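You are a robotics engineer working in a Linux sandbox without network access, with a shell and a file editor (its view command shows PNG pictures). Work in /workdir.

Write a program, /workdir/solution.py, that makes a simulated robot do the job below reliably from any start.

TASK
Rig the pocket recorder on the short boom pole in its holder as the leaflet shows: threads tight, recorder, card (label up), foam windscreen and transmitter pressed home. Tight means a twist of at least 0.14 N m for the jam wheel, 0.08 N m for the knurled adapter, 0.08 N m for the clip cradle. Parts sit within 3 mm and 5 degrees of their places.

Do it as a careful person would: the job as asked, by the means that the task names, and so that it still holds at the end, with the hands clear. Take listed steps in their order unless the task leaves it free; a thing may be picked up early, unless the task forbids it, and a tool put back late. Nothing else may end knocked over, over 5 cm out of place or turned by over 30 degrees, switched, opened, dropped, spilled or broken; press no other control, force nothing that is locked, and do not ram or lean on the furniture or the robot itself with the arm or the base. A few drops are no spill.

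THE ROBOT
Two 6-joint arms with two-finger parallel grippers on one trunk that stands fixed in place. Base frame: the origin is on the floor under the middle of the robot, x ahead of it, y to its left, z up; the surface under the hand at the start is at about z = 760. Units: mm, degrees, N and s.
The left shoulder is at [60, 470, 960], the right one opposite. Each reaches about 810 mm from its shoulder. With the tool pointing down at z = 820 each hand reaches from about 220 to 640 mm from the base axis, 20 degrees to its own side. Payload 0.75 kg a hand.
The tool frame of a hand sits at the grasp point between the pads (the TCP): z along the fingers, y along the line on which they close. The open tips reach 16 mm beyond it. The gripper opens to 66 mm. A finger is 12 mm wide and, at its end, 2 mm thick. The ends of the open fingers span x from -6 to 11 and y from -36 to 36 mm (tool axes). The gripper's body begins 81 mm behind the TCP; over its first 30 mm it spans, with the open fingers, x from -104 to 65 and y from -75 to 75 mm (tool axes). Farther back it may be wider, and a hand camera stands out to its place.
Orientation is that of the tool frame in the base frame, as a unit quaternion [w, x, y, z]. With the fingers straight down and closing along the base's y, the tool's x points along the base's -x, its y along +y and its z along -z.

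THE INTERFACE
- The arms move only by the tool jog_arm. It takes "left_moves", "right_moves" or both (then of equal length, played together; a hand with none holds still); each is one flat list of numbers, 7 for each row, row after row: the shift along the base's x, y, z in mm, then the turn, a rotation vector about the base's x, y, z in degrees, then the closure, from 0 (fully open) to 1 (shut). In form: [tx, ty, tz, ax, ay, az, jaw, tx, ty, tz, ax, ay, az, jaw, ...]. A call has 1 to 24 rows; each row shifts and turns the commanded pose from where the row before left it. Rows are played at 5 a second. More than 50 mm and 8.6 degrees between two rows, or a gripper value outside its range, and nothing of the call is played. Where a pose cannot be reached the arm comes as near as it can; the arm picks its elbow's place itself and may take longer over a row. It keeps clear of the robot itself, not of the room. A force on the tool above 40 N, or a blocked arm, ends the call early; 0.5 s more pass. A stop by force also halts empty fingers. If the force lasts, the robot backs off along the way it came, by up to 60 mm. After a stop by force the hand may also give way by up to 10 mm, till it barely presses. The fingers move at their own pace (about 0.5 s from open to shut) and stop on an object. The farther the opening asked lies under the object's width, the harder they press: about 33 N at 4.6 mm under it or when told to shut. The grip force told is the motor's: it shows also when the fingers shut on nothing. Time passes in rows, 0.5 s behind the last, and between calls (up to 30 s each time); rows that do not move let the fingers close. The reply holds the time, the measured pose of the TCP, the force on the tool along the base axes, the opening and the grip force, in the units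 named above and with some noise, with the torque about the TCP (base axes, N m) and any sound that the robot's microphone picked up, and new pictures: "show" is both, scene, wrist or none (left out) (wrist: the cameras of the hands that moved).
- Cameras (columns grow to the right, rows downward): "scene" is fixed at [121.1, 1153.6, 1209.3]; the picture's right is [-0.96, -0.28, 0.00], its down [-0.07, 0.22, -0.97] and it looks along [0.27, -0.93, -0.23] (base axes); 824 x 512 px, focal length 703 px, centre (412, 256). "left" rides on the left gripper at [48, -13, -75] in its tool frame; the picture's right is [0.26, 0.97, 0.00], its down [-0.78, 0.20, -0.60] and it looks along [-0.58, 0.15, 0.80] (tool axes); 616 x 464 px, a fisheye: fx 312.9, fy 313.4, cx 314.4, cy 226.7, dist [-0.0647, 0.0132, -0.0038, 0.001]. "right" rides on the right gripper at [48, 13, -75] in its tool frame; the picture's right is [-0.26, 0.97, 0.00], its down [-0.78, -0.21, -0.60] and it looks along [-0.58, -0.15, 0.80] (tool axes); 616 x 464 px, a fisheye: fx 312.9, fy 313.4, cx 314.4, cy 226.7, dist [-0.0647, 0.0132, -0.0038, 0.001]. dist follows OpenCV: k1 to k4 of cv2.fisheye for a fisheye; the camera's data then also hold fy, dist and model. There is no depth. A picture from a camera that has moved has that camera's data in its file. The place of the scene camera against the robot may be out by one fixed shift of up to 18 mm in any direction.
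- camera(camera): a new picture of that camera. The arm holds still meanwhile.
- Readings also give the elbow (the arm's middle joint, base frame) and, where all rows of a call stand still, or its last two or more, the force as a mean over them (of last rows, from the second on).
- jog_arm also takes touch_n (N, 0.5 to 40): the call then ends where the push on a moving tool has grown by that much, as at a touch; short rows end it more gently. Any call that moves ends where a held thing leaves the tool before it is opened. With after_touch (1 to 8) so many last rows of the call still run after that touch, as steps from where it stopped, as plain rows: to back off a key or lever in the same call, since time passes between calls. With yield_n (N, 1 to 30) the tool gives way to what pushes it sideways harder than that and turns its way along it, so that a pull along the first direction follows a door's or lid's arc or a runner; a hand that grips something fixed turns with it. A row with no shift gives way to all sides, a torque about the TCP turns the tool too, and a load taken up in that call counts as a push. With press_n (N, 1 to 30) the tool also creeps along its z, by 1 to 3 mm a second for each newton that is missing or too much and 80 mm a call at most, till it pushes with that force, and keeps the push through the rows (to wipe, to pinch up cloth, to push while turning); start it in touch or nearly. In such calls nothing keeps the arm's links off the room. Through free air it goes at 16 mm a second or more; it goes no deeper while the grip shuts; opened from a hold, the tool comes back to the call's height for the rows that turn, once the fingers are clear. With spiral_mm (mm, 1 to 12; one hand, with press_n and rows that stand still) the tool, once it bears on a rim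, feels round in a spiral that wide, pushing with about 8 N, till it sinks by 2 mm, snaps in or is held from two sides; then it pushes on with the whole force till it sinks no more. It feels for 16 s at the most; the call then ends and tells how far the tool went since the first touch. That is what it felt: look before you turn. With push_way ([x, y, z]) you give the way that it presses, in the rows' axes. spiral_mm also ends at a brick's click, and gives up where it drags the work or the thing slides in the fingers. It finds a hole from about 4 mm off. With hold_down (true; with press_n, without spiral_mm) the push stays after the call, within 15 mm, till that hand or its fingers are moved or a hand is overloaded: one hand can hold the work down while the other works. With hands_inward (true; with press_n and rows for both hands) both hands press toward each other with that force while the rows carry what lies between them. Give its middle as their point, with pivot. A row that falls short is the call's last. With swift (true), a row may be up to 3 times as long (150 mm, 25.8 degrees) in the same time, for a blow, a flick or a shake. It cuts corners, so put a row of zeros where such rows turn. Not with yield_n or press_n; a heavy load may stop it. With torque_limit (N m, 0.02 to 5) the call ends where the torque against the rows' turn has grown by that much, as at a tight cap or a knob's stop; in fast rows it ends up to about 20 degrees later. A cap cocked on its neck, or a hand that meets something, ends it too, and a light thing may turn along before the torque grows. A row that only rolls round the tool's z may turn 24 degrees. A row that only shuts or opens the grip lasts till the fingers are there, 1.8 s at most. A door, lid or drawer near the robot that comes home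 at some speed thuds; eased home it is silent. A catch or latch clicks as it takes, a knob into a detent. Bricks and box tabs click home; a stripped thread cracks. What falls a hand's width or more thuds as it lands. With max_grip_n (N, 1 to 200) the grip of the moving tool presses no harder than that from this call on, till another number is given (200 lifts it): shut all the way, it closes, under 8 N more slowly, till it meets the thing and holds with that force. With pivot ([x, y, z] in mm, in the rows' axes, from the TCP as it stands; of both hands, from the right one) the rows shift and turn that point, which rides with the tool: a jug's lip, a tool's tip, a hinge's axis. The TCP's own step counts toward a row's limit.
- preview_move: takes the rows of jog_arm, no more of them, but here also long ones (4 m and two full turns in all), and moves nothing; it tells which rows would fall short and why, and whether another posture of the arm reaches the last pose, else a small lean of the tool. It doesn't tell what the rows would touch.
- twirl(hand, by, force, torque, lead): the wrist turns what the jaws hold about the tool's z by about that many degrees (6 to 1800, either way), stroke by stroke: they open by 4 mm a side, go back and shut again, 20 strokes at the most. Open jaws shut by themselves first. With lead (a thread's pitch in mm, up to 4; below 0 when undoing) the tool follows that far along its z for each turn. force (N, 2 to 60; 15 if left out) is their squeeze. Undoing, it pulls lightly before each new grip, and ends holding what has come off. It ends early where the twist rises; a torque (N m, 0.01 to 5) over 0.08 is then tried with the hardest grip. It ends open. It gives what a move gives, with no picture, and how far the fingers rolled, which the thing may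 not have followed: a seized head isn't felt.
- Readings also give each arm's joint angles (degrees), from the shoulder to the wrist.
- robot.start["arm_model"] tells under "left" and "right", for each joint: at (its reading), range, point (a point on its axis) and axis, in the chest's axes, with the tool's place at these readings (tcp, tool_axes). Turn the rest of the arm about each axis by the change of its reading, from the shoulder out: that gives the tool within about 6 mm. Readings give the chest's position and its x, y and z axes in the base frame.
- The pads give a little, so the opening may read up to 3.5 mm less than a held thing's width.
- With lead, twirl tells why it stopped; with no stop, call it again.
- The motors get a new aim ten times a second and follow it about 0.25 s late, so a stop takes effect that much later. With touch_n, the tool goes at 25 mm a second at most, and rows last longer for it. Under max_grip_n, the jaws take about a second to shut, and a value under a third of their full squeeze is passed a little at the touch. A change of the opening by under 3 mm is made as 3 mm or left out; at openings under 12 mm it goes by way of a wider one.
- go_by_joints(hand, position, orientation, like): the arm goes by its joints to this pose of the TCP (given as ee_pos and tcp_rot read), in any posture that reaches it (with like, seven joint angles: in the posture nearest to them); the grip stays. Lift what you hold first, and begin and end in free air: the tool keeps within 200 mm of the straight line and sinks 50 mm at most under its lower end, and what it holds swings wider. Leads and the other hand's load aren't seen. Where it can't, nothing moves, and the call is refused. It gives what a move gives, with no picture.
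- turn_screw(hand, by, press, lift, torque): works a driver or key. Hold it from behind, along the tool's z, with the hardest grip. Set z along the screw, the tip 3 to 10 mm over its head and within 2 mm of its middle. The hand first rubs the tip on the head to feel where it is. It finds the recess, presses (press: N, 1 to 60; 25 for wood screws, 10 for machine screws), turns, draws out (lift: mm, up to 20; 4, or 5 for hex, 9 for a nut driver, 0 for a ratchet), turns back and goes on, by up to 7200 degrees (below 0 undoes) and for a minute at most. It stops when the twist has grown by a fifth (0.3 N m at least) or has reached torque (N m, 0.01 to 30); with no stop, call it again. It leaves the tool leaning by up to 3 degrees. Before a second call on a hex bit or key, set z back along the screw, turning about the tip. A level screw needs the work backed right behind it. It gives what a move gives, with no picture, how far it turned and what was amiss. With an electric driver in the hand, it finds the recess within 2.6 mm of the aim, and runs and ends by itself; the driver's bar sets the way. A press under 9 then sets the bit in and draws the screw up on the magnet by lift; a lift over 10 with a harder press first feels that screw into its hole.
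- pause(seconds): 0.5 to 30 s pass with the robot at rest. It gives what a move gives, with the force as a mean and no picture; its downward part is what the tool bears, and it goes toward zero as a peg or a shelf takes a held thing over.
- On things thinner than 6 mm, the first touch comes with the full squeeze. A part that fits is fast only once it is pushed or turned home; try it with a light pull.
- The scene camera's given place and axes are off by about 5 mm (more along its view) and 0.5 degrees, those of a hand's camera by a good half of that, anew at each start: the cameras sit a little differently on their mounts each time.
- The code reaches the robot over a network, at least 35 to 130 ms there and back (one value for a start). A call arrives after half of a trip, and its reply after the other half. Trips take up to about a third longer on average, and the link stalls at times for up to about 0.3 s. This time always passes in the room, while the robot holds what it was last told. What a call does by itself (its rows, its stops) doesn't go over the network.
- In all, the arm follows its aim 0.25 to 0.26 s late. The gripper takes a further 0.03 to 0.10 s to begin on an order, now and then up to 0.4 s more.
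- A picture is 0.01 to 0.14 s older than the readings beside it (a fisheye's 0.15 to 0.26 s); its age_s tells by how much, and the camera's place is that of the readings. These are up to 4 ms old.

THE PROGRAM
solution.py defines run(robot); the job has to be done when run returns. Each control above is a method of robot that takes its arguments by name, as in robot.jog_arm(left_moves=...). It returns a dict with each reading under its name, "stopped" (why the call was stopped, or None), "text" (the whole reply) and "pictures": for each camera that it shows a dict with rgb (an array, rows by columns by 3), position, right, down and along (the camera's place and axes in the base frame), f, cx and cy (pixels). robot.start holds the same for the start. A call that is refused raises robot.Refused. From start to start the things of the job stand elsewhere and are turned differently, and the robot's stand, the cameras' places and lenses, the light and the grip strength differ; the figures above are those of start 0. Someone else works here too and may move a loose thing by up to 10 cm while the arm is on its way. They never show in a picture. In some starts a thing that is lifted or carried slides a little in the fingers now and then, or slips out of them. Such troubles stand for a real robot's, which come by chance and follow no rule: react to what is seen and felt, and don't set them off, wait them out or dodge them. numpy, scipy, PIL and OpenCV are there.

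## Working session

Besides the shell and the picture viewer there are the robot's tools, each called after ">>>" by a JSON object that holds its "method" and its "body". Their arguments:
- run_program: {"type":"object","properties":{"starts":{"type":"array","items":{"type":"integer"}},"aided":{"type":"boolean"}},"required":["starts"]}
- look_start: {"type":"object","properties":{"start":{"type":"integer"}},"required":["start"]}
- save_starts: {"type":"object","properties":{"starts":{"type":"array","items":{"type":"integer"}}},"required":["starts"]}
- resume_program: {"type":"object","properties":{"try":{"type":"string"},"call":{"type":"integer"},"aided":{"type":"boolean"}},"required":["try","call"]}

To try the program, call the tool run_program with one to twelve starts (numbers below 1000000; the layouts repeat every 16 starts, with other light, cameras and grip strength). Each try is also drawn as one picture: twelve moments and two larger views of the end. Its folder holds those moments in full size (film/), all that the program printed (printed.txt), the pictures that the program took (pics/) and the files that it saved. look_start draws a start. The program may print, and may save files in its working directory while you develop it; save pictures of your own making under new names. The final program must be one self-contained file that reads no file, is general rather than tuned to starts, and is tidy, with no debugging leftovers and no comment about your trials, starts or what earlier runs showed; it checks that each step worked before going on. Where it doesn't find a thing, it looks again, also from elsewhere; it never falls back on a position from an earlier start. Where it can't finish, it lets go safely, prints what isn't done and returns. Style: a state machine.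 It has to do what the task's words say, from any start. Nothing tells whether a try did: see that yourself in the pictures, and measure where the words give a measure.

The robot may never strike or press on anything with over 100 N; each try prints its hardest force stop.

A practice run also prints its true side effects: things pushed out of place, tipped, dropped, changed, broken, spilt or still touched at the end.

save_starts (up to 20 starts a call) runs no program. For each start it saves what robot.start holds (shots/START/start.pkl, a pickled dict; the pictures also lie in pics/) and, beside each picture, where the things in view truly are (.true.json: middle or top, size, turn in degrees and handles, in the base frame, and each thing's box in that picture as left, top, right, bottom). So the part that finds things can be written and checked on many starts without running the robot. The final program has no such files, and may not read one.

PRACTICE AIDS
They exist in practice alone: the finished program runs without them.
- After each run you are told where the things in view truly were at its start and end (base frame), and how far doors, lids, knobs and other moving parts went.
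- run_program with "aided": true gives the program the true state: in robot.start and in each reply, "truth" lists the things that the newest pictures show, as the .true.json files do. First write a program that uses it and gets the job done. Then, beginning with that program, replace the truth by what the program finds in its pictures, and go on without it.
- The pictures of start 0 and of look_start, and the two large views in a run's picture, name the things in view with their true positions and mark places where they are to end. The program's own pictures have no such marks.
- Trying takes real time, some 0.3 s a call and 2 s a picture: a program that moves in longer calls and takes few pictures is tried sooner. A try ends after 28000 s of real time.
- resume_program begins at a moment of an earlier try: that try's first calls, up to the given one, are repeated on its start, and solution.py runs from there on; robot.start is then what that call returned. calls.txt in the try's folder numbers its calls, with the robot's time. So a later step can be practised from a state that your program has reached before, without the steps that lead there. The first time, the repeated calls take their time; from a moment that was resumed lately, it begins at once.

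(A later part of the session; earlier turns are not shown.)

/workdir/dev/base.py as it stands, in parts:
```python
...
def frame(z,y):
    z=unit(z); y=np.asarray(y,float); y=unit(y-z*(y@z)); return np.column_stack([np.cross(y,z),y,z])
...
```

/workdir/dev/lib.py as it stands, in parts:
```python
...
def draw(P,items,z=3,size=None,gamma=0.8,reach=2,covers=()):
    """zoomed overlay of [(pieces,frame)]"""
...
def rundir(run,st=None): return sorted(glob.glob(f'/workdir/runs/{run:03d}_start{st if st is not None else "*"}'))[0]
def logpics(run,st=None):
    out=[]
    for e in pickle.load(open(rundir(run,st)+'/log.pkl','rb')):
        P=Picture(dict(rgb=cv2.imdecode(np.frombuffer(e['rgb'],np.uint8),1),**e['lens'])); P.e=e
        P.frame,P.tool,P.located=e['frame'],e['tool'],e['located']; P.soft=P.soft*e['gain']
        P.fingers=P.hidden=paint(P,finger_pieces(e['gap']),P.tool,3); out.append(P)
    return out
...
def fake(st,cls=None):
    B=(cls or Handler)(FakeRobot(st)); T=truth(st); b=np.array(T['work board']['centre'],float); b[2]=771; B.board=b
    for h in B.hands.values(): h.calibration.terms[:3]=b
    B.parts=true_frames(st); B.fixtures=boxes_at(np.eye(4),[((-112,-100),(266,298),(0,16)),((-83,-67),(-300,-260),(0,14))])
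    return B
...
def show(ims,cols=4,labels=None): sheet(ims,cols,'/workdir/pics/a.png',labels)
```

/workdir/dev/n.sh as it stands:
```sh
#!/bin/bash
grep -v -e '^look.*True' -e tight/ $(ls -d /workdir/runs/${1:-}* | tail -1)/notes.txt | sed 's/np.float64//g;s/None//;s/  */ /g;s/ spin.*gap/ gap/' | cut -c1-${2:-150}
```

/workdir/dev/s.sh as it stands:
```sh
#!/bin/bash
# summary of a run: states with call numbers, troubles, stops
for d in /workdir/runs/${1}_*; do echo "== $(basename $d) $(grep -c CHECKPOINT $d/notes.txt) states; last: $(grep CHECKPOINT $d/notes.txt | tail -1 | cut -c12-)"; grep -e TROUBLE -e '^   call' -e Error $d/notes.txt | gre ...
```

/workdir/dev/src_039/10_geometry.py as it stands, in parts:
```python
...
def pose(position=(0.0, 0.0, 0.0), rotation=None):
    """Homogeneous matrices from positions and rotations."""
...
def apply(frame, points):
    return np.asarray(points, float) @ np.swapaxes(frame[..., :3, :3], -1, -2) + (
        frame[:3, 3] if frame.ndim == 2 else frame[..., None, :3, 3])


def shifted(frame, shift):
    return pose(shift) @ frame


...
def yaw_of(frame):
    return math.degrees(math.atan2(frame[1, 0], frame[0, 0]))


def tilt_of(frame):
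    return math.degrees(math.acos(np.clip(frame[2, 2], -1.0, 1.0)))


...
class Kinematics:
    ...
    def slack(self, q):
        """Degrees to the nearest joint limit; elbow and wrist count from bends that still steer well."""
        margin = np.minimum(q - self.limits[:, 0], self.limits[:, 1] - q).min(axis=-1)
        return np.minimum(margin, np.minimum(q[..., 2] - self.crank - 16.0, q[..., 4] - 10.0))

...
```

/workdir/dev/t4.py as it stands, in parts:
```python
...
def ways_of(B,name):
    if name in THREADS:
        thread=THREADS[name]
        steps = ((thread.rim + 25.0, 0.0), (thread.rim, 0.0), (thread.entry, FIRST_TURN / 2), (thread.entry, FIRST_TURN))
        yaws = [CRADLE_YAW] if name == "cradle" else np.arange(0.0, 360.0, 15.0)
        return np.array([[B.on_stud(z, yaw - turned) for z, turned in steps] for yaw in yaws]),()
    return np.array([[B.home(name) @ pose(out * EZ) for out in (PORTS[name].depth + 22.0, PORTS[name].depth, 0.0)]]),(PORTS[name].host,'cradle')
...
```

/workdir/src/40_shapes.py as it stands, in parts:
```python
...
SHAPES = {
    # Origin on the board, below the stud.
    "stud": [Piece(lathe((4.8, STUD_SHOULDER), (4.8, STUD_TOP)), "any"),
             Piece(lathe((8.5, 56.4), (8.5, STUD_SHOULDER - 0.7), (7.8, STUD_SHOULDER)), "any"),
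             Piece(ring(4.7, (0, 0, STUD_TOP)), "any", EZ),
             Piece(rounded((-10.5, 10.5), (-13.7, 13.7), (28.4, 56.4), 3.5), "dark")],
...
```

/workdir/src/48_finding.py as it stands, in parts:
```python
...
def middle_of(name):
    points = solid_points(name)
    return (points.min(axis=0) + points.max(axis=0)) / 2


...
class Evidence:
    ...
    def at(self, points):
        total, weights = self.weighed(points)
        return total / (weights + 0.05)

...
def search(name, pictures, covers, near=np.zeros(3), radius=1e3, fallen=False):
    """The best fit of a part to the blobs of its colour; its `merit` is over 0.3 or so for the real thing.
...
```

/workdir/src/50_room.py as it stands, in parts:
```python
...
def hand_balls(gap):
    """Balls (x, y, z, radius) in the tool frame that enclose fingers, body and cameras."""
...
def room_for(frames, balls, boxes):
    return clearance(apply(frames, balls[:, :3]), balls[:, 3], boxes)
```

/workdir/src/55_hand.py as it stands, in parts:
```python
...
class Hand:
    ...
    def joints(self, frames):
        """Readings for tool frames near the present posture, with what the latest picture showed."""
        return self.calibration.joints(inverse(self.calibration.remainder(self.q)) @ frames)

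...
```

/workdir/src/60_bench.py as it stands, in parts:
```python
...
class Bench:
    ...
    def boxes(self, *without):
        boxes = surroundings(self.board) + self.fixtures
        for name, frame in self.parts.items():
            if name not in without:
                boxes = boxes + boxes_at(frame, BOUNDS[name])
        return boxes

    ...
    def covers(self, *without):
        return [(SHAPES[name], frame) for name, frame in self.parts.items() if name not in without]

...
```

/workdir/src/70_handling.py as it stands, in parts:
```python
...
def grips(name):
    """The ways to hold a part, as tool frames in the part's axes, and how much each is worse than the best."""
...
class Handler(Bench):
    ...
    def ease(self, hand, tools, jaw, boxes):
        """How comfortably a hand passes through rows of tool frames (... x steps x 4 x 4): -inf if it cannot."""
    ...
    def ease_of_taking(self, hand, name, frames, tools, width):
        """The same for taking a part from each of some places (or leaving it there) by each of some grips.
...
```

>>> {"method": "run_program", "body": {"starts": [12,15,10,0,11], "aided": true}}

```text
start 12: the program ran to its end; ended at 1527 s after 865 calls; force stops 0; side effects: none; picture: runs/041_start12/film.png
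truly, at the start (base frame, mm): jam wheel middle [363.0, -15.0, 776.0], turned 65.0 degrees; knurled adapter middle [400.0, -200.0, 780.0], turned -104.0 degrees; clip cradle middle [359.0, 91.0, 791.0], turned 55.0 degrees; pocket recorder middle [332.0, -249.0, 786.0], turned -8.0 degrees; recorder card middle [338.0, -480.0, 789.0], turned -90.0 degrees; foam windscreen middle [488.0, -500.0, 792.0], turned -90.0 degrees; plug-in transmitter middle [325.0, -360.0, 779.0], turned -90.0 degrees; short boom pole middle [488.0, -43.0, 821.0], turned 180.0 degrees; work board middle [413.0, -200.0, 773.0], turned -90.0 degrees; leaflet middle [681.0, 112.0, 893.0], turned -89.0 degrees; fur windscreen middle [625.0, -252.0, 812.0], turned 11.0 degrees
truly, at the end (base frame, mm): jam wheel middle [487.0, -200.0, 861.0], turned -12.0 degrees; knurled adapter middle [487.0, -200.0, 878.0], turned 156.0 degrees; clip cradle middle [487.0, -198.0, 902.0], turned -180.0 degrees; pocket recorder middle [488.0, -342.0, 786.0], turned 0.0 degrees; recorder card middle [338.0, -480.0, 789.0], turned -90.0 degrees; foam windscreen middle [488.0, -500.0, 792.0], turned -90.0 degrees; plug-in transmitter middle [325.0, -360.0, 779.0], turned -90.0 degrees; rail clamp middle [620.0, -730.0, 798.0], slid to -0.0 (shut -35.0, open 135.0); red wing screw middle [620.0, -787.0, 796.0], turned to 0.0 degrees (shut 0.0, open 120.0); clapperboard middle [661.0, 498.0, 770.0], turned -82.0 degrees
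truly, parts that move: rail clamp slides from -35 (shut) to 135 (open) mm: -0 at the start, -0 to -0 on the way, -0 at the end; clapper stick turns from 0 (shut) to 45 (open) degrees: 0 at the start, 0 to 0 on the way, 0 at the end; big lock collar turns from 0 (shut) to 120 (open) degrees: 0 at the start, 0 to 0 on the way, 0 at the end; small lock collar turns from 0 (shut) to 120 (open) degrees: 0 at the start, 0 to 0 on the way, 0 at the end; cable tie strap turns from 0 (shut) to 80 (open) degrees: -0 at the start, -0 to -0 on the way, -0 at the end; level rocker turns from 0 (shut) to 8 (open) degrees: -0 at the start, -0 to -0 on the way, -0 at the end; lock wheel turns from 0 (shut) to 180 (open) degrees: 0 at the start, 0 to 0 on the way, 0 at the end; record key slides from 0 (shut) to 1 (open) mm: -0 at the start, -0 to -0 on the way, -0 at the end
set in the recorder: the recorder slipped out of the fingers
set in the recorder: the recorder slipped out of the fingers
set in the recorder: the recorder has slid in the fingers
press the recorder home: the recorder was not seen in the cradle
set in the recorder: no grip reaches the recorder
set in the recorder: no grip reaches the recorder
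set in the recorder: no grip reaches the recorder
Not done: set in the recorder, press the recorder home, set in the card, press the card home, keep the rig tight, set on the foam, press the foam home, set in the transmitter, press the transmitter home, leave the rig tight

start 15: the program ran to its end; ended at 1746 s after 1099 calls; force stops 1, the hardest at 40 N; side effects: none; picture: runs/041_start15/film.png
truly, at the start (base frame, mm): jam wheel middle [330.0, -239.0, 776.0], turned -105.0 degrees; knurled adapter middle [251.0, -115.0, 780.0], turned 70.0 degrees; clip cradle middle [292.0, 65.0, 790.0], turned -109.0 degrees; pocket recorder middle [406.0, -345.0, 786.0], turned -38.0 degrees; recorder card middle [288.0, -480.0, 789.0], turned -90.0 degrees; foam windscreen middle [438.0, -500.0, 792.0], turned -90.0 degrees; plug-in transmitter middle [275.0, -360.0, 779.0], turned -90.0 degrees; short boom pole middle [438.0, -42.0, 821.0], turned -180.0 degrees; work board middle [363.0, -200.0, 773.0], turned -90.0 degrees; leaflet middle [622.0, 124.0, 893.0], turned -89.0 degrees; fur windscreen middle [564.0, -240.0, 812.0], turned 11.0 degrees; level rocker middle [639.0, -273.0, 837.0], turned to -0.0 degrees (shut 0.0, open 8.0)
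truly, at the end (base frame, mm): jam wheel middle [439.0, -199.0, 861.0], turned 151.0 degrees; knurled adapter middle [439.0, -199.0, 878.0], turned -55.0 degrees; clip cradle middle [438.0, -196.0, 902.0], turned -177.0 degrees; pocket recorder middle [439.0, -207.0, 918.0], turned -177.0 degrees; recorder card middle [422.0, -232.0, 919.0], turned 93.0 degrees; foam windscreen middle [422.0, -331.0, 792.0], turned 136.0 degrees; plug-in transmitter middle [275.0, -359.0, 779.0], turned -90.0 degrees; rail clamp middle [570.0, -730.0, 798.0], slid to -0.0 (shut -35.0, open 135.0); clapperboard middle [604.0, 510.0, 770.0], turned -82.0 degrees; red wing screw middle [570.0, -787.0, 796.0], turned to 0.0 degrees (shut 0.0, open 120.0); work board middle [363.0, -199.0, 773.0], turned -90.0 degrees
truly, parts that move: level rocker turns from 0 (shut) to 8 (open) degrees: -0 at the start, -0 to -0 on the way, -0 at the end; red wing screw turns from 0 (shut) to 120 (open) degrees: 0 at the start, 0 to 0 on the way, 0 at the end; big lock collar turns from 0 (shut) to 120 (open) degrees: 0 at the start, 0 to 0 on the way, 0 at the end; small lock collar turns from 0 (shut) to 120 (open) degrees: 0 at the start, 0 to 0 on the way, 0 at the end; cable tie strap turns from 0 (shut) to 80 (open) degrees: -0 at the start, -0 to -0 on the way, -0 at the end; rail clamp slides from -35 (shut) to 135 (open) mm: -0 at the start, -0 to -0 on the way, -0 at the end; lock wheel turns from 0 (shut) to 180 (open) degrees: 0 at the start, 0 to 0 on the way, 0 at the end; menu key slides from 0 (shut) to 1 (open) mm: -0 at the start, -0 to -0 on the way, -0 at the end
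set on the foam: the foam did not go into its place
set on the foam: the foam did not go into its place
set on the foam: the front of the foam was not seen
set on the foam: the front of the foam was not seen
set on the foam: the front of the foam was not seen
set on the foam: the front of the foam was not seen
Not done: set on the foam, press the foam home, set in the transmitter, press the transmitter home, leave the rig tight

start 10: the program ran to its end; ended at 1504 s after 973 calls; force stops 0; side effects: none; picture: runs/041_start10/film.png
truly, at the start (base frame, mm): jam wheel middle [312.0, -226.0, 776.0], turned -165.0 degrees; knurled adapter middle [267.0, -158.0, 780.0], turned 52.0 degrees; clip cradle middle [338.0, 187.0, 791.0], turned 3.0 degrees; pocket recorder middle [373.0, -333.0, 786.0], turned -9.0 degrees; recorder card middle [288.0, -430.0, 789.0], turned -90.0 degrees; foam windscreen middle [438.0, -450.0, 792.0], turned -90.0 degrees; plug-in transmitter middle [275.0, -310.0, 779.0], turned -90.0 degrees; short boom pole middle [438.0, 8.0, 821.0], turned -180.0 degrees; work board middle [363.0, -150.0, 773.0], turned -90.0 degrees; fur windscreen middle [565.0, -225.0, 812.0], turned 11.0 degrees; leaflet middle [625.0, 139.0, 893.0], turned -89.0 degrees; level rocker middle [639.0, -258.0, 837.0], turned to -0.0 degrees (shut 0.0, open 8.0)
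truly, at the end (base frame, mm): jam wheel middle [437.0, -150.0, 861.0], turned -74.0 degrees; knurled adapter middle [437.0, -150.0, 878.0], turned 169.0 degrees; clip cradle middle [437.0, -147.0, 902.0], turned 180.0 degrees; pocket recorder middle [437.0, -158.0, 918.0], turned 180.0 degrees; recorder card middle [419.0, -182.0, 919.0], turned 90.0 degrees; foam windscreen middle [437.0, -239.0, 918.0], turned 180.0 degrees; plug-in transmitter middle [438.0, -90.0, 922.0], turned 180.0 degrees; rail clamp middle [570.0, -680.0, 798.0], slid to -0.0 (shut -35.0, open 135.0); clapperboard middle [609.0, 525.0, 770.0], turned -82.0 degrees
truly, parts that move: level rocker turns from 0 (shut) to 8 (open) degrees: -0 at the start, -0 to -0 on the way, -0 at the end; rail clamp slides from -35 (shut) to 135 (open) mm: -0 at the start, -0 to -0 on the way, -0 at the end; clapper stick turns from 0 (shut) to 45 (open) degrees: 0 at the start, 0 to 0 on the way, 0 at the end; big lock collar turns from 0 (shut) to 120 (open) degrees: 0 at the start, 0 to 0 on the way, 0 at the end; small lock collar turns from 0 (shut) to 120 (open) degrees: 0 at the start, 0 to 0 on the way, 0 at the end; cable tie strap turns from 0 (shut) to 80 (open) degrees: -0 at the start, -0 to -0 on the way, -0 at the end; lock wheel turns from 0 (shut) to 180 (open) degrees: 0 at the start, 0 to 0 on the way, 0 at the end; record key slides from 0 (shut) to 1 (open) mm: -0 at the start, -0 to -0 on the way, -0 at the end
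The recorder is rigged.

start 0: the program ran to its end; ended at 1702 s after 1080 calls; force stops 0; side effects: none; picture: runs/041_start0/film.png
truly, at the start (base frame, mm): jam wheel middle [437.0, -171.0, 776.0], turned -14.0 degrees; knurled adapter middle [365.0, 81.0, 780.0], turned -100.0 degrees; clip cradle middle [408.0, 174.0, 790.0], turned -81.0 degrees; pocket recorder middle [422.0, -29.0, 786.0], turned -19.0 degrees; recorder card middle [388.0, -380.0, 789.0], turned -90.0 degrees; foam windscreen middle [538.0, -400.0, 792.0], turned -90.0 degrees; plug-in transmitter middle [375.0, -260.0, 779.0], turned -90.0 degrees; short boom pole middle [538.0, 58.0, 821.0], turned -180.0 degrees; work board middle [463.0, -100.0, 773.0], turned -90.0 degrees; fur windscreen middle [670.0, -180.0, 812.0], turned 12.0 degrees; card flap middle [772.0, -223.0, 836.0], turned to 0.9 degrees (shut 0.0, open 140.0); audio recorder middle [759.0, -212.0, 801.0], turned 12.0 degrees; leaflet middle [723.0, 184.0, 893.0], turned -88.0 degrees
truly, at the end (base frame, mm): jam wheel middle [539.0, -100.0, 861.0], turned 61.0 degrees; knurled adapter middle [539.0, -100.0, 878.0], turned -176.0 degrees; clip cradle middle [540.0, -98.0, 902.0], turned 166.0 degrees; pocket recorder middle [537.0, -108.0, 918.0], turned 166.0 degrees; recorder card middle [514.0, -127.0, 919.0], turned 76.0 degrees; foam windscreen middle [517.0, -186.0, 918.0], turned 166.0 degrees; plug-in transmitter middle [554.0, -42.0, 922.0], turned 166.0 degrees; rail clamp middle [670.0, -630.0, 798.0], slid to -0.0 (shut -35.0, open 135.0)
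truly, parts that move: card flap turns from 0 (shut) to 140 (open) degrees: 0.9 at the start, 0.9 to 0.9 on the way, 0.9 at the end; rail clamp slides from -35 (shut) to 135 (open) mm: -0 at the start, -0 to -0 on the way, -0 at the end; red wing screw turns from 0 (shut) to 120 (open) degrees: 0 at the start, 0 to 0 on the way, 0 at the end; clapper stick turns from 0 (shut) to 45 (open) degrees: 0 at the start, 0 to 0 on the way, 0 at the end; cable tie strap turns from 0 (shut) to 80 (open) degrees: -0 at the start, -0 to -0 on the way, -0 at the end; small lock collar turns from 0 (shut) to 120 (open) degrees: 0 at the start, 0 to 0 on the way, 0 at the end; big lock collar turns from 0 (shut) to 120 (open) degrees: 0 at the start, 0 to 0 on the way, 0 at the end; lock wheel turns from 0 (shut) to 180 (open) degrees: 0 at the start, 0 to 0 on the way, 0 at the end
start the cradle: the cradle has slid in the fingers
The recorder is rigged.

start 11: the program ran to its end; ended at 1459 s after 971 calls; force stops 0; side effects: none; picture: runs/041_start11/film.png
truly, at the start (base frame, mm): jam wheel middle [293.0, -74.0, 776.0], turned -134.0 degrees; knurled adapter middle [325.0, -160.0, 780.0], turned -6.0 degrees; clip cradle middle [284.0, 64.0, 790.0], turned -56.0 degrees; pocket recorder middle [380.0, -334.0, 786.0], turned -177.0 degrees; recorder card middle [288.0, -480.0, 789.0], turned -90.0 degrees; foam windscreen middle [438.0, -500.0, 792.0], turned -90.0 degrees; plug-in transmitter middle [275.0, -360.0, 779.0], turned -90.0 degrees; short boom pole middle [438.0, -43.0, 821.0], turned 180.0 degrees; work board middle [363.0, -200.0, 773.0], turned -90.0 degrees; fur windscreen middle [572.0, -275.0, 812.0], turned 12.0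 degrees; card flap middle [674.0, -317.0, 836.0], turned to 0.9 degrees (shut 0.0, open 140.0); record key middle [669.0, -329.0, 821.0], slid to -0.0 (shut 0.0, open 1.0); leaflet middle [623.0, 90.0, 893.0], turned -88.0 degrees; audio recorder middle [661.0, -306.0, 801.0], turned 12.0 degrees; play key middle [668.0, -329.0, 801.0], slid to -0.0 (shut 0.0, open 1.0); stop key middle [667.0, -329.0, 781.0], slid to -0.0 (shut 0.0, open 1.0)
truly, at the end (base frame, mm): jam wheel middle [438.0, -200.0, 861.0], turned 93.0 degrees; knurled adapter middle [438.0, -200.0, 878.0], turned -169.0 degrees; clip cradle middle [438.0, -197.0, 902.0], turned -179.0 degrees; pocket recorder middle [438.0, -208.0, 918.0], turned -179.0 degrees; recorder card middle [288.0, -480.0, 789.0], turned -90.0 degrees; foam windscreen middle [438.0, -500.0, 792.0], turned -90.0 degrees; plug-in transmitter middle [275.0, -360.0, 779.0], turned -90.0 degrees; rail clamp middle [570.0, -730.0, 798.0], slid to -0.0 (shut -35.0, open 135.0); clapperboard middle [600.0, 476.0, 770.0], turned -81.0 degrees; red wing screw middle [570.0, -787.0, 796.0], turned to 0.0 degrees (shut 0.0, open 120.0); fur windscreen middle [572.0, -275.0, 812.0], turned 12.0 degrees; work board middle [363.0, -200.0, 773.0], turned -90.0 degrees
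truly, parts that move: card flap turns from 0 (shut) to 140 (open) degrees: 0.9 at the start, 0.9 to 0.9 on the way, 0.9 at the end; record key slides from 0 (shut) to 1 (open) mm: -0 at the start, -0 to -0 on the way, -0 at the end; play key slides from 0 (shut) to 1 (open) mm: -0 at the start, -0 to -0 on the way, -0 at the end; stop key slides from 0 (shut) to 1 (open) mm: -0 at the start, -0 to -0 on the way, -0 at the end; rail clamp slides from -35 (shut) to 135 (open) mm: -0 at the start, -0 to -0 on the way, -0 at the end; red wing screw turns from 0 (shut) to 120 (open) degrees: 0 at the start, 0 to 0 on the way, 0 at the end; clapper stick turns from 0 (shut) to 45 (open) degrees: 0 at the start, 0 to 0 on the way, 0 at the end; big lock collar turns from 0 (shut) to 120 (open) degrees: 0 at the start, 0 to 0 on the way, 0 at the end
start the adapter: the adapter slipped out of the fingers
start the cradle: the cradle did not catch its thread
set in the card: no grip reaches the card
set in the card: no grip reaches the card
set in the card: no grip reaches the card
set in the card: no grip reaches the card
set in the card: no grip reaches the card
set in the card: no grip reaches the card
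Not done: set in the card, press the card home, keep the rig tight, set on the foam, press the foam home, set in the transmitter, press the transmitter home, leave the rig tight
```

```bash
cd /workdir/dev; ./s.sh 041
```

```text
== 041_start0 18 states; last: 1056 leave the rig tight t=1646
TROUBLE 457 start the cradle the cradle has slid in the fingers 
== 041_start10 17 states; last: 950 leave the rig tight t=1470
== 041_start11 17 states; last: 951 set in the card t=1429
   call 263 jog_arm stopped in row 1 (right hand): the held thing left the tool
TROUBLE 264 start the adapter the adapter slipped out of the fingers 
TROUBLE 605 start the cradle the cradle did not catch its thread 
TROUBLE 875 set in the card no grip reaches the card 
TROUBLE 892 set in the card no grip reaches the card 
TROUBLE 912 set in the card no grip reaches the card 
TROUBLE 929 set in the card no grip reaches the card 
TROUBLE 946 set in the card no grip reaches the card 
TROUBLE 966 set in the card no grip reaches the card 
== 041_start12 15 states; last: 829 set in the recorder t=1419
   call 618 jog_arm stopped in row 7 (right hand): the held thing left the tool
TROUBLE 619 set in the recorder the recorder slipped out of the fingers 
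TROUBLE 643 set in the recorder the recorder slipped out of the fingers 
   call 644 jog_arm stopped in row 1 (right hand): the held thing left the tool
TROUBLE 668 set in the recorder the recorder has slid in the fingers 
TROUBLE 792 press the recorder home the recorder was not seen in the cradle 
TROUBLE 806 set in the recorder no grip reaches the recorder 
TROUBLE 824 set in the recorder no grip reaches the recorder 
TROUBLE 859 set in the recorder no grip reaches the recorder 
   call 862 jog_arm None ['right hand out of reach, approached as far as the arm can: row 4 (row 4: joint 5 at its end (1 is at the shoulder); short b
== 041_start15 18 states; last: 1068 set on the foam t=1674
   call 277 jog_arm stopped in row 4 (right hand): the force on the tool passed its limit at 40 N 
TROUBLE 862 set on the foam the foam did not go into its place 
TROUBLE 948 set on the foam the foam did not go into its place 
TROUBLE 985 set on the foam the front of the foam was not seen 
TROUBLE 1016 set on the foam the front of the foam was not seen 
TROUBLE 1063 set on the foam the front of the foam was not seen 
TROUBLE 1094 set on the foam the front of the foam was not seen 
```

```bash
cd /workdir/dev; ./n.sh 041_start12 190 | sed -n '/set in the recorder/,$p' | grep -v '^enter' | head -70
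```

```text
CHECKPOINT 603 set in the recorder t=968
find recorder 35.0 (array([-81.1, -48.3, -0.1]), array([-0., -0., 1.]), 0.73, 'TRUTH [ 1.6 13. 0. ] tilt 0/0')
plan recorder right grip [ 0. 0. -1.] [-0. -1. -0.] 52.0 direct 
refit recorder [-0.1 -0.2 0.1 -0.1 0.1 -0. ] 0.81 1.0 TRUTH [ 1.5 12.9 0.1] tilt 0/0
take recorder [-1.1 0.5 -0.5 0. 0.1 0. ] [-0.1 0. -3.6]
 call 618 jog_arm stopped in row 7 (right hand): the held thing left the tool; the commanded pose is now the measured one ['stopped in row 7 (right hand): the held thing left the tool; the c
TROUBLE 619 set in the recorder the recorder slipped out of the fingers 
 TRUE pocket recorder [337.0, -252.0, 786.0] -7.0 0
CHECKPOINT 624 set in the recorder t=999
find recorder 35.0 (array([-78.1, -68.7, 30.3]), array([-0., 0., -1.]), 0.4, 'TRUTH [-0.7 -3.9 0.5] tilt 178/0')
plan recorder right grip [ 0. -0.7 0.7] [ 0. -0.7 -0.7] 52.0 relay (array([ 34. , -201.9, 55.1]), array([0., 1., 0.]))
refit recorder [-0.4 -0.6 1.4 -0.2 0.3 0.1] 0.67 1.0 TRUTH [-0.4 -4.5 -0.9] tilt 178/0
take recorder [-0.3 0.9 -0.9 -0.2 -0.2 0.1] [-0.6 0. 1.8]
TROUBLE 643 set in the recorder the recorder slipped out of the fingers 
 call 644 jog_arm stopped in row 1 (right hand): the held thing left the tool; the commanded pose is now the measured one ['stopped in row 1 (right hand): the held thing left the tool; the c
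 TRUE pocket recorder [337.0, -260.0, 786.0] -5.0 0
CHECKPOINT 649 set in the recorder t=1050
find recorder 35.0 (array([-74.9, -43.7, 29.9]), array([ 0., 0., -1.]), 0.32, 'TRUTH [ 0.1 3.9 -0.2] tilt 179/0')
plan recorder right grip [-0. -0.7 0.7] [-0. 0.7 0.7] 52.0 relay (array([ -18.2, -119.8, 55.1]), array([0., 1., 0.]))
refit recorder [ 0.6 -4. -0.1 -0.7 -0.5 0.4] 0.42 1.0 TRUTH [0.7 7.7 0. ] tilt 179/0
take recorder [-0.1 -0.2 -0.4 0. -0.2 -0. ] [-2.7 -2.3 2. ]
inspect recorder [ -0.1 -16.9 0. -12.2 -0.2 -0.4] 0.49 0.66 51.8 TRUTH [ 2.7 20.7 3.2] tilt 167/0
TROUBLE 668 set in the recorder the recorder has slid in the fingers 
inspect recorder [ 0. -0. 0.1 0. 0. -0. ] 0.43 0.66 51.8 TRUTH [ 0.3 -7.6 -19. ] tilt 90/76
 TRUE pocket recorder [305.0, -137.0, 786.0] -170.0 0
CHECKPOINT 684 set in the recorder t=1118
find recorder 35.0 (array([-98.6, 9.9, -0.3]), array([0., 0., 1.]), 0.47, 'TRUTH [ 7.3 -40.9 -0.2] tilt 0/0')
plan recorder right grip [ 0. 0. -1.] [-0. -1. -0.] 52.0 direct 
refit recorder [-0. 0.2 -0.2 0.5 0.1 0.1] 0.45 1.0 TRUTH [ 7.2 -40.8 -0.3] tilt 0/0
take recorder [ 1.2 -0.6 -0.3 -0.3 -0.3 -0. ] [-0.8 1.5 2. ]
inspect recorder [-0.4 0.5 0.9 0.1 0.4 -0.4] 0.42 0.91 51.4 TRUTH [ 6.4 -41.6 0.8] tilt 0/0
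inspect recorder [-0.1 -0.3 0.4 -0.8 0. -0.1] 0.44 0.91 51.4 TRUTH [ 0.8 43.5 1.4] tilt 0/1
inspect recorder [-0.1 0.3 -0.4 0.4 -0.2 -0.4] 0.47 0.91 51.4 TRUTH [ 0.8 42.4 1.4] tilt 0/0
inspect recorder [-0. -0.2 0.1 -0.1 0.1 0.1] 0.45 0.91 51.4 TRUTH [-0.1 42.6 2.2] tilt 0/0
near 719 [ 0.7 0.4 22.4 0.5 -0.9 0.1] F [-4.8 -3.2 -3.4] 51.4
inspect recorder [ 0. -0.1 -0. -0.3 -0. 0. ] 0.44 0.91 51.4 TRUTH [ 0.1 43.1 1.7] tilt 0/0
inspect recorder [ 0. -0.1 0. -0. -0. 0. ] 0.44 0.91 51.4 TRUTH [ 0.2 42.8 2.2] tilt 0/0
near 742 [-0.2 -1.1 22.5 0. -0.7 0. ] F [ 1.5 0.2 -1.7] 51.4
inspect recorder [ 0.1 -0.6 0.4 -0.5 0.2 0.3] 0.43 0.91 51.4 TRUTH [ 0.8 43.3 2.4] tilt 0/1
 TRUE pocket recorder [486.0, -265.0, 922.0] 1.0 1
CHECKPOINT 755 press the recorder home t=1250
lined 757 [-0.5 0.9 0.3 0.7 -0.6 -0.2] F [-4. -2.7 -1.2] 51.4
lined 758 [-1.4 -1.4 0.8 0.2 -0.4 0. ] F [ 2.7 1.8 -1.4] 51.4
lined 765 [-0.4 0.1 1.6 1. -1.1 -0. ] F [-6.1 -2.6 -1.2] 51.4
lined 766 [-1.5 0.5 1.7 1. -0.9 -0.2] F [-0.8 -0.4 -1.9] 51.4
press 1 767 [-1.8 -0.5 -0.2 0.1 0.1 -0.2] F [8. 5.1 1.8] 51.4
press 1 768 [-1.5 -0.6 -0. -0.1 0.3 -0.1] F [8. 5.2 1.5] 51.4
press 3.8 769 [-1.4 -0.7 -0.3 -0.2 0.5 0. ] F [7. 2.8 7.7] 51.4
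press 6.6 770 [-1.2 -0.4 -0.5 0.2 0.2 0. ] F [-5.2 -3.1 8.2] 51.4
press 9.4 771 [-1.1 -0.3 -0.4 0.2 0.2 0. ] F [4. 1.4 8.1] 51.4
press 12.2 772 [-1. -0.3 -0.5 0.2 0.3 0.1] F [ 1. 0.7 11.9] 51.4
press 15 773 [-1. -0.3 -0.7 0.1 0.3 0.1] F [-0.1 0. 19. ] 51.4
press 17.8 774 [-0.9 -0.3 -0.8 0.1 0.3 0.1] F [ 0.7 -0.3 21.1] 51.4
press 20.6 775 [-0.9 -0.4 -1. 0.1 0.3 0.1] F [ 2.5 2.2 27.7] 51.4
press 23.4 776 [-1.1 -0.5 -1. 0.1 0.4 0.1] F [-0.2 -0.2 29.3] 51.4
press 26.2 777 [-1.1 -0.7 -1.1 0. 0.3 0.1] F [-2.6 -1.8 30.3] 51.4
TROUBLE 792 press the recorder home the recorder was not seen in the cradle 
 TRUE clip cradle [487.0, -198.0, 902.0] -180.0 0
 TRUE pocket recorder [488.0, -342.0, 786.0] 0.0 180
CHECKPOINT 797 set in the recorder t=1337
refit recorder [ 1. -1.9 0.7 1.9 0.9 0.9] 0.12 0.95 TRUTH [ 0.1 122.8 133. ] tilt 2/180
find recorder 35.0 (array([48.7, -0.1, 22.9]), array([-0.1, -0.1, -1. ]), 0.43, 'TRUTH [-28.6 130.5 -7.8] tilt 170/180')
TROUBLE 806 set in the recorder no grip reaches the recorder 
 TRUE pocket recorder [488.0, -342.0, 786.0] 0.0 180
CHECKPOINT 811 set in the recorder t=1366
find recorder 35.0 (array([43.3, 4.3, 15.8]), array([ 0.3, -0. , -1. ]), 0.32, 'TRUTH [-27.7 133.9 -13.7] tilt 164/180')
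TROUBLE 824 set in the recorder no grip reaches the recorder 
 TRUE pocket recorder [488.0, -342.0, 786.0] 0.0 180
CHECKPOINT 829 set in the recorder t=1419
find recorder 35.0 (array([28.7, 7.1, 30.5]), array([ 0.9, -0. , -0.4]), 0.26, 'TRUTH [-32.3 136.6 9.9] tilt 111/180')
```

```bash
cd /workdir/dev; cat > t6.py <<'E'
from t4 import *
def load(run,st,call):
    s=pickle.load(open(rundir(run,st)+f'/state_{call}.pkl','rb')); B=fake(st%16,Rigger)
    for k in ('board','parts','fixtures','out','to_turn','fitted','upset','stop_yaw'): setattr(B,k,s[k])
    for side,d in s['hands'].items():
        h=B.hands[side]; h.kinematics.__dict__.update(d.pop('kin')); h.calibration.__dict__.update(d.pop('cal')); h.__dict__.update(d)
    return B
if __name__=='__main__':
    B=load(41,11,951)
    for f,h in B.fixtures: print(f[:3,3],h)
    print(B.parts['card']); print({k:v[:3,3] for k,v in B.parts.items()})
    tools,cost=grips('card'); ways,wo=ways_of(B,'card')
    for h in B.hands.values():
        print(h.side,B.ease_of_taking(h,'card',B.parts['card'][None],tools,2.1)[0].round(1)); print(B.ease(h,ways[None]@tools[:,None,None],10,B.boxes('card',*wo))[:,0].round(1))
E
python t6.py
```

```text
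[-106.  288.    8.] [ 8. 10.  8.]
[ -76. -280.    8.] [10. 22.  8.]
[[   0.01   -1.     -0.01  -74.89]
 [   1.      0.01   -0.01 -281.3 ]
 [   0.01   -0.01    1.      2.56]
 [   0.      0.      0.      1.  ]]
{'holder': array([74.29,  1.2 ,  1.54]), 'stud': array([74.29,  1.2 ,  0.  ]), 'transmitter': array([ -61.81, -160.85,    7.97]), 'foam': array([  96.71, -301.08,   20.9 ]), 'card': array([ -74.89, -281.3 ,    2.56]), 'wheel': array([74.29,  1.2 , 85.94]), 'adapter': array([74.29,  1.2 , 95.43]), 'cradle': array([ 74.29,   1.2 , 111.7 ]), 'recorder': array([ 75.21,  -7.95, 132.97])}
right [-inf -inf -inf -inf -inf -inf -inf -inf -inf -inf -inf -inf -inf -inf -inf -inf -inf -inf -inf -inf -inf -inf -inf -inf -inf -inf -inf -inf -inf -inf -inf -inf -inf -inf -inf -inf -inf -inf -inf
 -inf -inf -inf -inf -inf -inf -inf -inf -inf -inf -inf -inf -inf]
[-inf -inf -inf -inf -inf -inf -inf -inf -inf -inf -inf -inf -inf -inf -inf  2.4  2.3  3.   3.   3.2  3.2  3.2  3.2  3.2  3.2  3.2 -inf -inf -inf -inf -inf -inf -inf -inf -inf -inf -inf -inf -inf
 -inf -inf -inf -inf -inf -inf -inf -inf -inf -inf -inf -inf -inf]
left [-inf -inf -inf -inf -inf -inf -inf -inf -inf -inf -inf -inf -inf -inf -inf -inf -inf -inf -inf -inf -inf -inf -inf -inf -inf -inf -inf -inf -inf -inf -inf -inf -inf -inf -inf -inf -inf -inf -inf
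 -inf -inf -inf -inf -inf -inf -inf -inf -inf -inf -inf -inf -inf]
[-inf -inf -inf -inf -inf -inf -inf -inf -inf -inf -inf -inf -inf -inf -inf -inf -inf -inf -inf -inf -inf -inf -inf -inf -inf  1.1 -inf -inf -inf -inf -inf -inf -inf -inf -inf -inf -inf -inf -inf
 -inf -inf -inf -inf -inf -inf -inf -inf -inf -inf -inf -inf -inf]
```

```bash
cd /workdir/dev; cat > t7.py <<'E'
from t6 import *
B=load(41,11,951); h=B.hands['right']; print(h.kinematics.limits.T, h.kinematics.crank)
tools,cost=grips('card'); at=B.parts['card']@tools
steps=np.stack([at @ pose((0.0, 0.0, -50.0)), at, shifted(at, (0.0, 0.0, 35.0))], axis=1); q=h.calibration.joints(steps)
for i in range(0,52,1):
    s=h.kinematics.slack(q[i])
    if s.min()>-8: print(i,at[i,:3,2],at[i,:3,0],s.round(1),q[i,s.argmin()].round(0),room_for(steps[i],hand_balls(18),B.boxes('card')[1:]).round(1))
L=logpics(41,12); idx=[i for i,P in enumerate(L) if 624<P.e['call']<640]; print(idx)
B=load(41,12,624); Ps=[L[i] for i in idx[:3]]; spot=apply(B.parts['recorder'],middle_of('recorder')); print(spot)
for fallen in (False,True):
    f=search('recorder',Ps,B.covers('recorder','holder'),spot,35,fallen); print(f.merit,f.quality,f.frame[:3,3],yaw_of(f.frame),tilt_of(f.frame))
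show([draw(P,[(SHAPES['recorder'],f.frame)]) for P in Ps],3)
E
python t7.py
```

```text
[[-175. -104.    2. -175. -105. -175.]
 [ 175.   70.  178.  175.  126.  175.]] 11.224222489417063
0 [ 0.01  0.01 -1.  ] [-0.01 -1.   -0.01] [34.9 23.6 32.8] [ -2.  -1. 146.   0.  34. -92.] [33.3 -6.3 25.7]
1 [ 0.01  0.01 -1.  ] [0.01 1.   0.01] [35.  23.6 32.8] [ -4.  -1. 146.   0.  34.  86.] [33.6 -6.4 25.6]
2 [ 0.01  0.08 -1.  ] [-0.01 -1.   -0.08] [35.1 24.2 33.3] [  -5.   -0.  146.    7.   34. -102.] [32.8 -6.4 25.6]
3 [ 0.01  0.08 -1.  ] [0.01 1.   0.08] [35.2 24.2 33.3] [ -7.  -0. 146.   7.  34.  76.] [32.9 -6.9 25. ]
4 [ 0.01  0.15 -0.99] [-0.01 -0.99 -0.15] [35.5 25.4 34.2] [  -9.    0.  146.   14.   35. -111.] [32.2 -6.9 25. ]
5 [ 0.01  0.15 -0.99] [0.01 0.99 0.15] [35.7 25.5 34.3] [-11.   1. 146.  14.  35.  67.] [32.  -7.7 23.8]
6 [ 0.01  0.22 -0.98] [-0.01 -0.98 -0.22] [36.  27.3 34.6] [ -13.    1.  145.   20.   37. -119.] [31.5 -7.7 23.9]
7 [ 0.01  0.22 -0.98] [0.01 0.98 0.22] [36.3 27.3 34.8] [-15.   2. 145.  19.  37.  59.] [31.1 -8.9 22.2]
8 [ 0.01  0.29 -0.96] [-0.01 -0.96 -0.29] [36.7 29.6 35. ] [ -16.    2.  145.   25.   40. -127.] [30.9 -8.8 22.3]
9 [ 0.01  0.29 -0.96] [0.01 0.96 0.29] [37.  29.6 35.3] [-18.   3. 144.  24.  40.  51.] [ 30.2 -10.1  20. ]
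10 [ 0.01  0.35 -0.94] [-0.01 -0.94 -0.35] [37.5 32.2 35.6] [ -19.    4.  144.   29.   42. -133.] [ 30.4 -10.1  20.1]
11 [ 0.01  0.35 -0.94] [0.01 0.94 0.35] [37.9 32.2 35.9] [-21.   5. 144.  28.  42.  45.] [ 28.7 -11.2  17.4]
12 [ 0.01  0.42 -0.91] [-0.01 -0.91 -0.42] [38.5 34.8 36.3] [ -22.    6.  143.   32.   45. -139.] [ 27.5 -11.2  17.5]
13 [ 0.01  0.42 -0.91] [0.01 0.91 0.42] [39.  35.  36.7] [-24.   7. 143.  32.  45.  40.] [ 24.3 -11.7  14.3]
14 [ 0.01  0.48 -0.88] [-0.   -0.88 -0.48] [35.7 31.2 37. ] [ -25.    8.  142.   35.   48. -144.] [ 22.9 -11.7  14.4]
15 [ 0.01  0.48 -0.88] [0.   0.88 0.48] [40.1 36.3 37.5] [-27.   9. 142.  34.  48.  35.] [ 19.1 -11.7  10.7]
16 [ 0.01  0.54 -0.84] [-0.   -0.84 -0.54] [31.4 27.  32.9] [ -28.   10.  141.   37.   51. -148.] [ 17.5 -11.7  10.9]
17 [ 0.01  0.54 -0.84] [0.   0.84 0.54] [41.4 37.4 38.3] [-29.  11. 141.  37.  51.  31.] [ 13.4 -11.8   6.8]
18 [ 0.01  0.6  -0.8 ] [-0.  -0.8 -0.6] [27.7 23.3 29.2] [ -30.   12.  140.   39.   54. -152.] [ 11.6 -11.8   7. ]
19 [ 0.01  0.6  -0.8 ] [0.  0.8 0.6] [42.8 38.7 39.3] [-32.  14. 139.  38.  54.  27.] [  7.5 -11.8   2.5]
20 [ 0.01  0.65 -0.76] [-0.   -0.76 -0.65] [24.4 20.2 25.8] [ -32.   15.  139.   40.   58. -155.] [  6.1 -11.8   2.7]
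21 [ 0.01  0.65 -0.76] [0.   0.76 0.65] [44.3 39.9 40.3] [-34.  16. 138.  40.  57.  24.] [  4.1 -11.8  -1.9]
22 [ 0.01  0.7  -0.71] [-0.   -0.71 -0.7 ] [21.5 17.4 22.8] [ -34.   18.  137.   41.   61. -158.] [  3.8 -11.8  -1.8]
23 [ 0.01  0.7  -0.71] [0.   0.71 0.7 ] [45.9 41.3 41.4] [-35.  19. 137.  41.  60.  21.] [  4.6 -11.8  -6.4]
24 [ 0.01  0.75 -0.66] [ 0.   -0.66 -0.75] [19.  15.  20.2] [ -36.   21.  136.   42.   64. -160.] [  5.4 -11.8  -6.2]
25 [ 0.01  0.75 -0.66] [-0.    0.66  0.75] [47.6 42.7 42.5] [-37.  15. 135.  39.  69.  24.] [  8.7 -11.8 -10.1]
26 [ 0.01  0.01 -1.  ] [0.01 1.   0.01] [35.  23.6 32.8] [ -4.  -1. 146.   0.  34.  86.] [33.6 -6.4 25.6]
27 [ 0.01  0.01 -1.  ] [-0.01 -1.   -0.01] [34.9 23.6 32.8] [ -2.  -1. 146.   0.  34. -92.] [33.3 -6.3 25.7]
28 [ 0.01 -0.06 -1.  ] [ 0.01  1.   -0.06] [34.9 23.7 32.8] [  0.  -1. 146.  -7.  34.  95.] [33.3 -6.3 25.7]
29 [ 0.01 -0.06 -1.  ] [-0.01 -1.    0.06] [34.9 23.7 32.8] [  2.  -1. 146.  -7.  34. -83.] [33.6 -6.5 25.3]
30 [ 0.01 -0.13 -0.99] [ 0.01  0.99 -0.13] [35.  24.5 33.5] [  4.  -0. 146. -14.  34. 105.] [32.9 -6.5 25.3]
31 [ 0.01 -0.13 -0.99] [-0.01 -0.99  0.13] [35.1 24.5 33.5] [  6.   0. 146. -14.  35. -73.] [33.  -7.2 24.3]
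32 [ 0.01 -0.2  -0.98] [ 0.01  0.98 -0.2 ] [35.3 25.9 34. ] [  7.   0. 146. -21.  36. 114.] [32.4 -7.1 24.4]
33 [ 0.01 -0.2  -0.98] [-0.01 -0.98  0.2 ] [35.4 26.  34.1] [  9.   1. 146. -21.  36. -64.] [32.2 -8.1 22.9]
34 [ 0.01 -0.27 -0.96] [ 0.01  0.96 -0.27] [35.7 27.9 34.3] [ 11.   1. 146. -26.  38. 122.] [32.  -8.1 22.9]
35 [ 0.01 -0.27 -0.96] [-0.01 -0.96  0.27] [35.9 28.  34.5] [ 13.   2. 145. -26.  38. -56.] [31.5 -9.2 20.9]
36 [ 0.01 -0.33 -0.94] [ 0.01  0.94 -0.33] [36.3 30.4 34.6] [ 14.   3. 145. -31.  40. 129.] [31.6 -9.1 21. ]
37 [ 0.01 -0.33 -0.94] [-0.01 -0.94  0.33] [36.6 30.3 34.9] [ 16.   4. 145. -31.  40. -49.] [ 30.2 -10.1  18.4]
38 [ 0.01 -0.4  -0.92] [ 0.01  0.92 -0.4 ] [37.1 33.1 35.1] [ 18.   4. 144. -35.  43. 135.] [ 29.  -10.1  18.5]
39 [ 0.01 -0.4  -0.92] [-0.01 -0.92  0.4 ] [37.4 33.  35.4] [ 19.   5. 144. -35.  43. -43.] [ 25.9 -10.6  15.5]
40 [ 0.   -0.46 -0.89] [ 0.01  0.89 -0.46] [38.  34.2 35.7] [ 21.   6. 144. -38.  46. 141.] [ 24.6 -10.6  15.6]
41 [ 0.   -0.46 -0.89] [-0.01 -0.89  0.46] [38.4 34.8 36. ] [ 22.   8. 143. -38.  46. -38.] [ 21.1 -10.6  12.2]
42 [ 0.   -0.52 -0.85] [ 0.01  0.85 -0.52] [34.4 29.5 36. ] [ 23.   9. 143. -40.  49. 145.] [ 19.6 -10.6  12.3]
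43 [ 0.   -0.52 -0.85] [-0.01 -0.85  0.52] [39.5 35.8 36.8] [ 25.  10. 142. -40.  49. -33.] [ 15.6 -10.5   8.4]
44 [ 0.   -0.58 -0.81] [ 0.01  0.81 -0.58] [30.2 25.4 31.8] [ 26.  11. 142. -42.  52. 150.] [ 13.9 -10.5   8.6]
45 [ 0.   -0.58 -0.81] [-0.01 -0.81  0.58] [40.8 36.9 37.6] [ 27.  12. 141. -42.  52. -29.] [  9.6 -10.3   4.4]
46 [ 0.   -0.64 -0.77] [ 0.01  0.77 -0.63] [26.5 21.9 28.1] [ 28.  13. 141. -44.  55. 153.] [  7.8 -10.3   4.6]
47 [ 0.   -0.64 -0.77] [-0.01 -0.77  0.63] [42.1 38.  38.5] [ 30.  15. 140. -43.  55. -26.] [  3.3 -10.2   0.2]
48 [ 0.   -0.69 -0.73] [ 0.01  0.73 -0.69] [23.3 18.8 24.7] [ 31.  16. 139. -45.  58. 156.] [  1.5 -10.2   0.3]
49 [ 0.   -0.69 -0.73] [-0.01 -0.73  0.69] [43.5 39.3 39.4] [ 32.  18. 139. -45.  58. -23.] [ -3.  -10.1  -4. ]
50 [-0.   -0.74 -0.68] [ 0.01  0.68 -0.74] [20.4 16.  21.8] [ 32.  19. 138. -46.  62. 159.] [ -4.7 -10.1  -3.9]
51 [-0.   -0.74 -0.68] [-0.01 -0.68  0.74] [45.1 40.6 40.5] [ 33.  13. 138. -43.  67. -26.] [ -8.3 -10.   -7.7]
[69, 70, 71, 72]
[-76.56 -47.24  15.1 ]
0.2697483864631417 0.2697483864631417 [-77.13 -61.33  -0.2 ] -6.853183721367943 0.15431269563728459
0.3958399734857334 0.3958399734857334 [-78.12 -68.72  30.26] 173.56999017073795 178.40238806045755
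```

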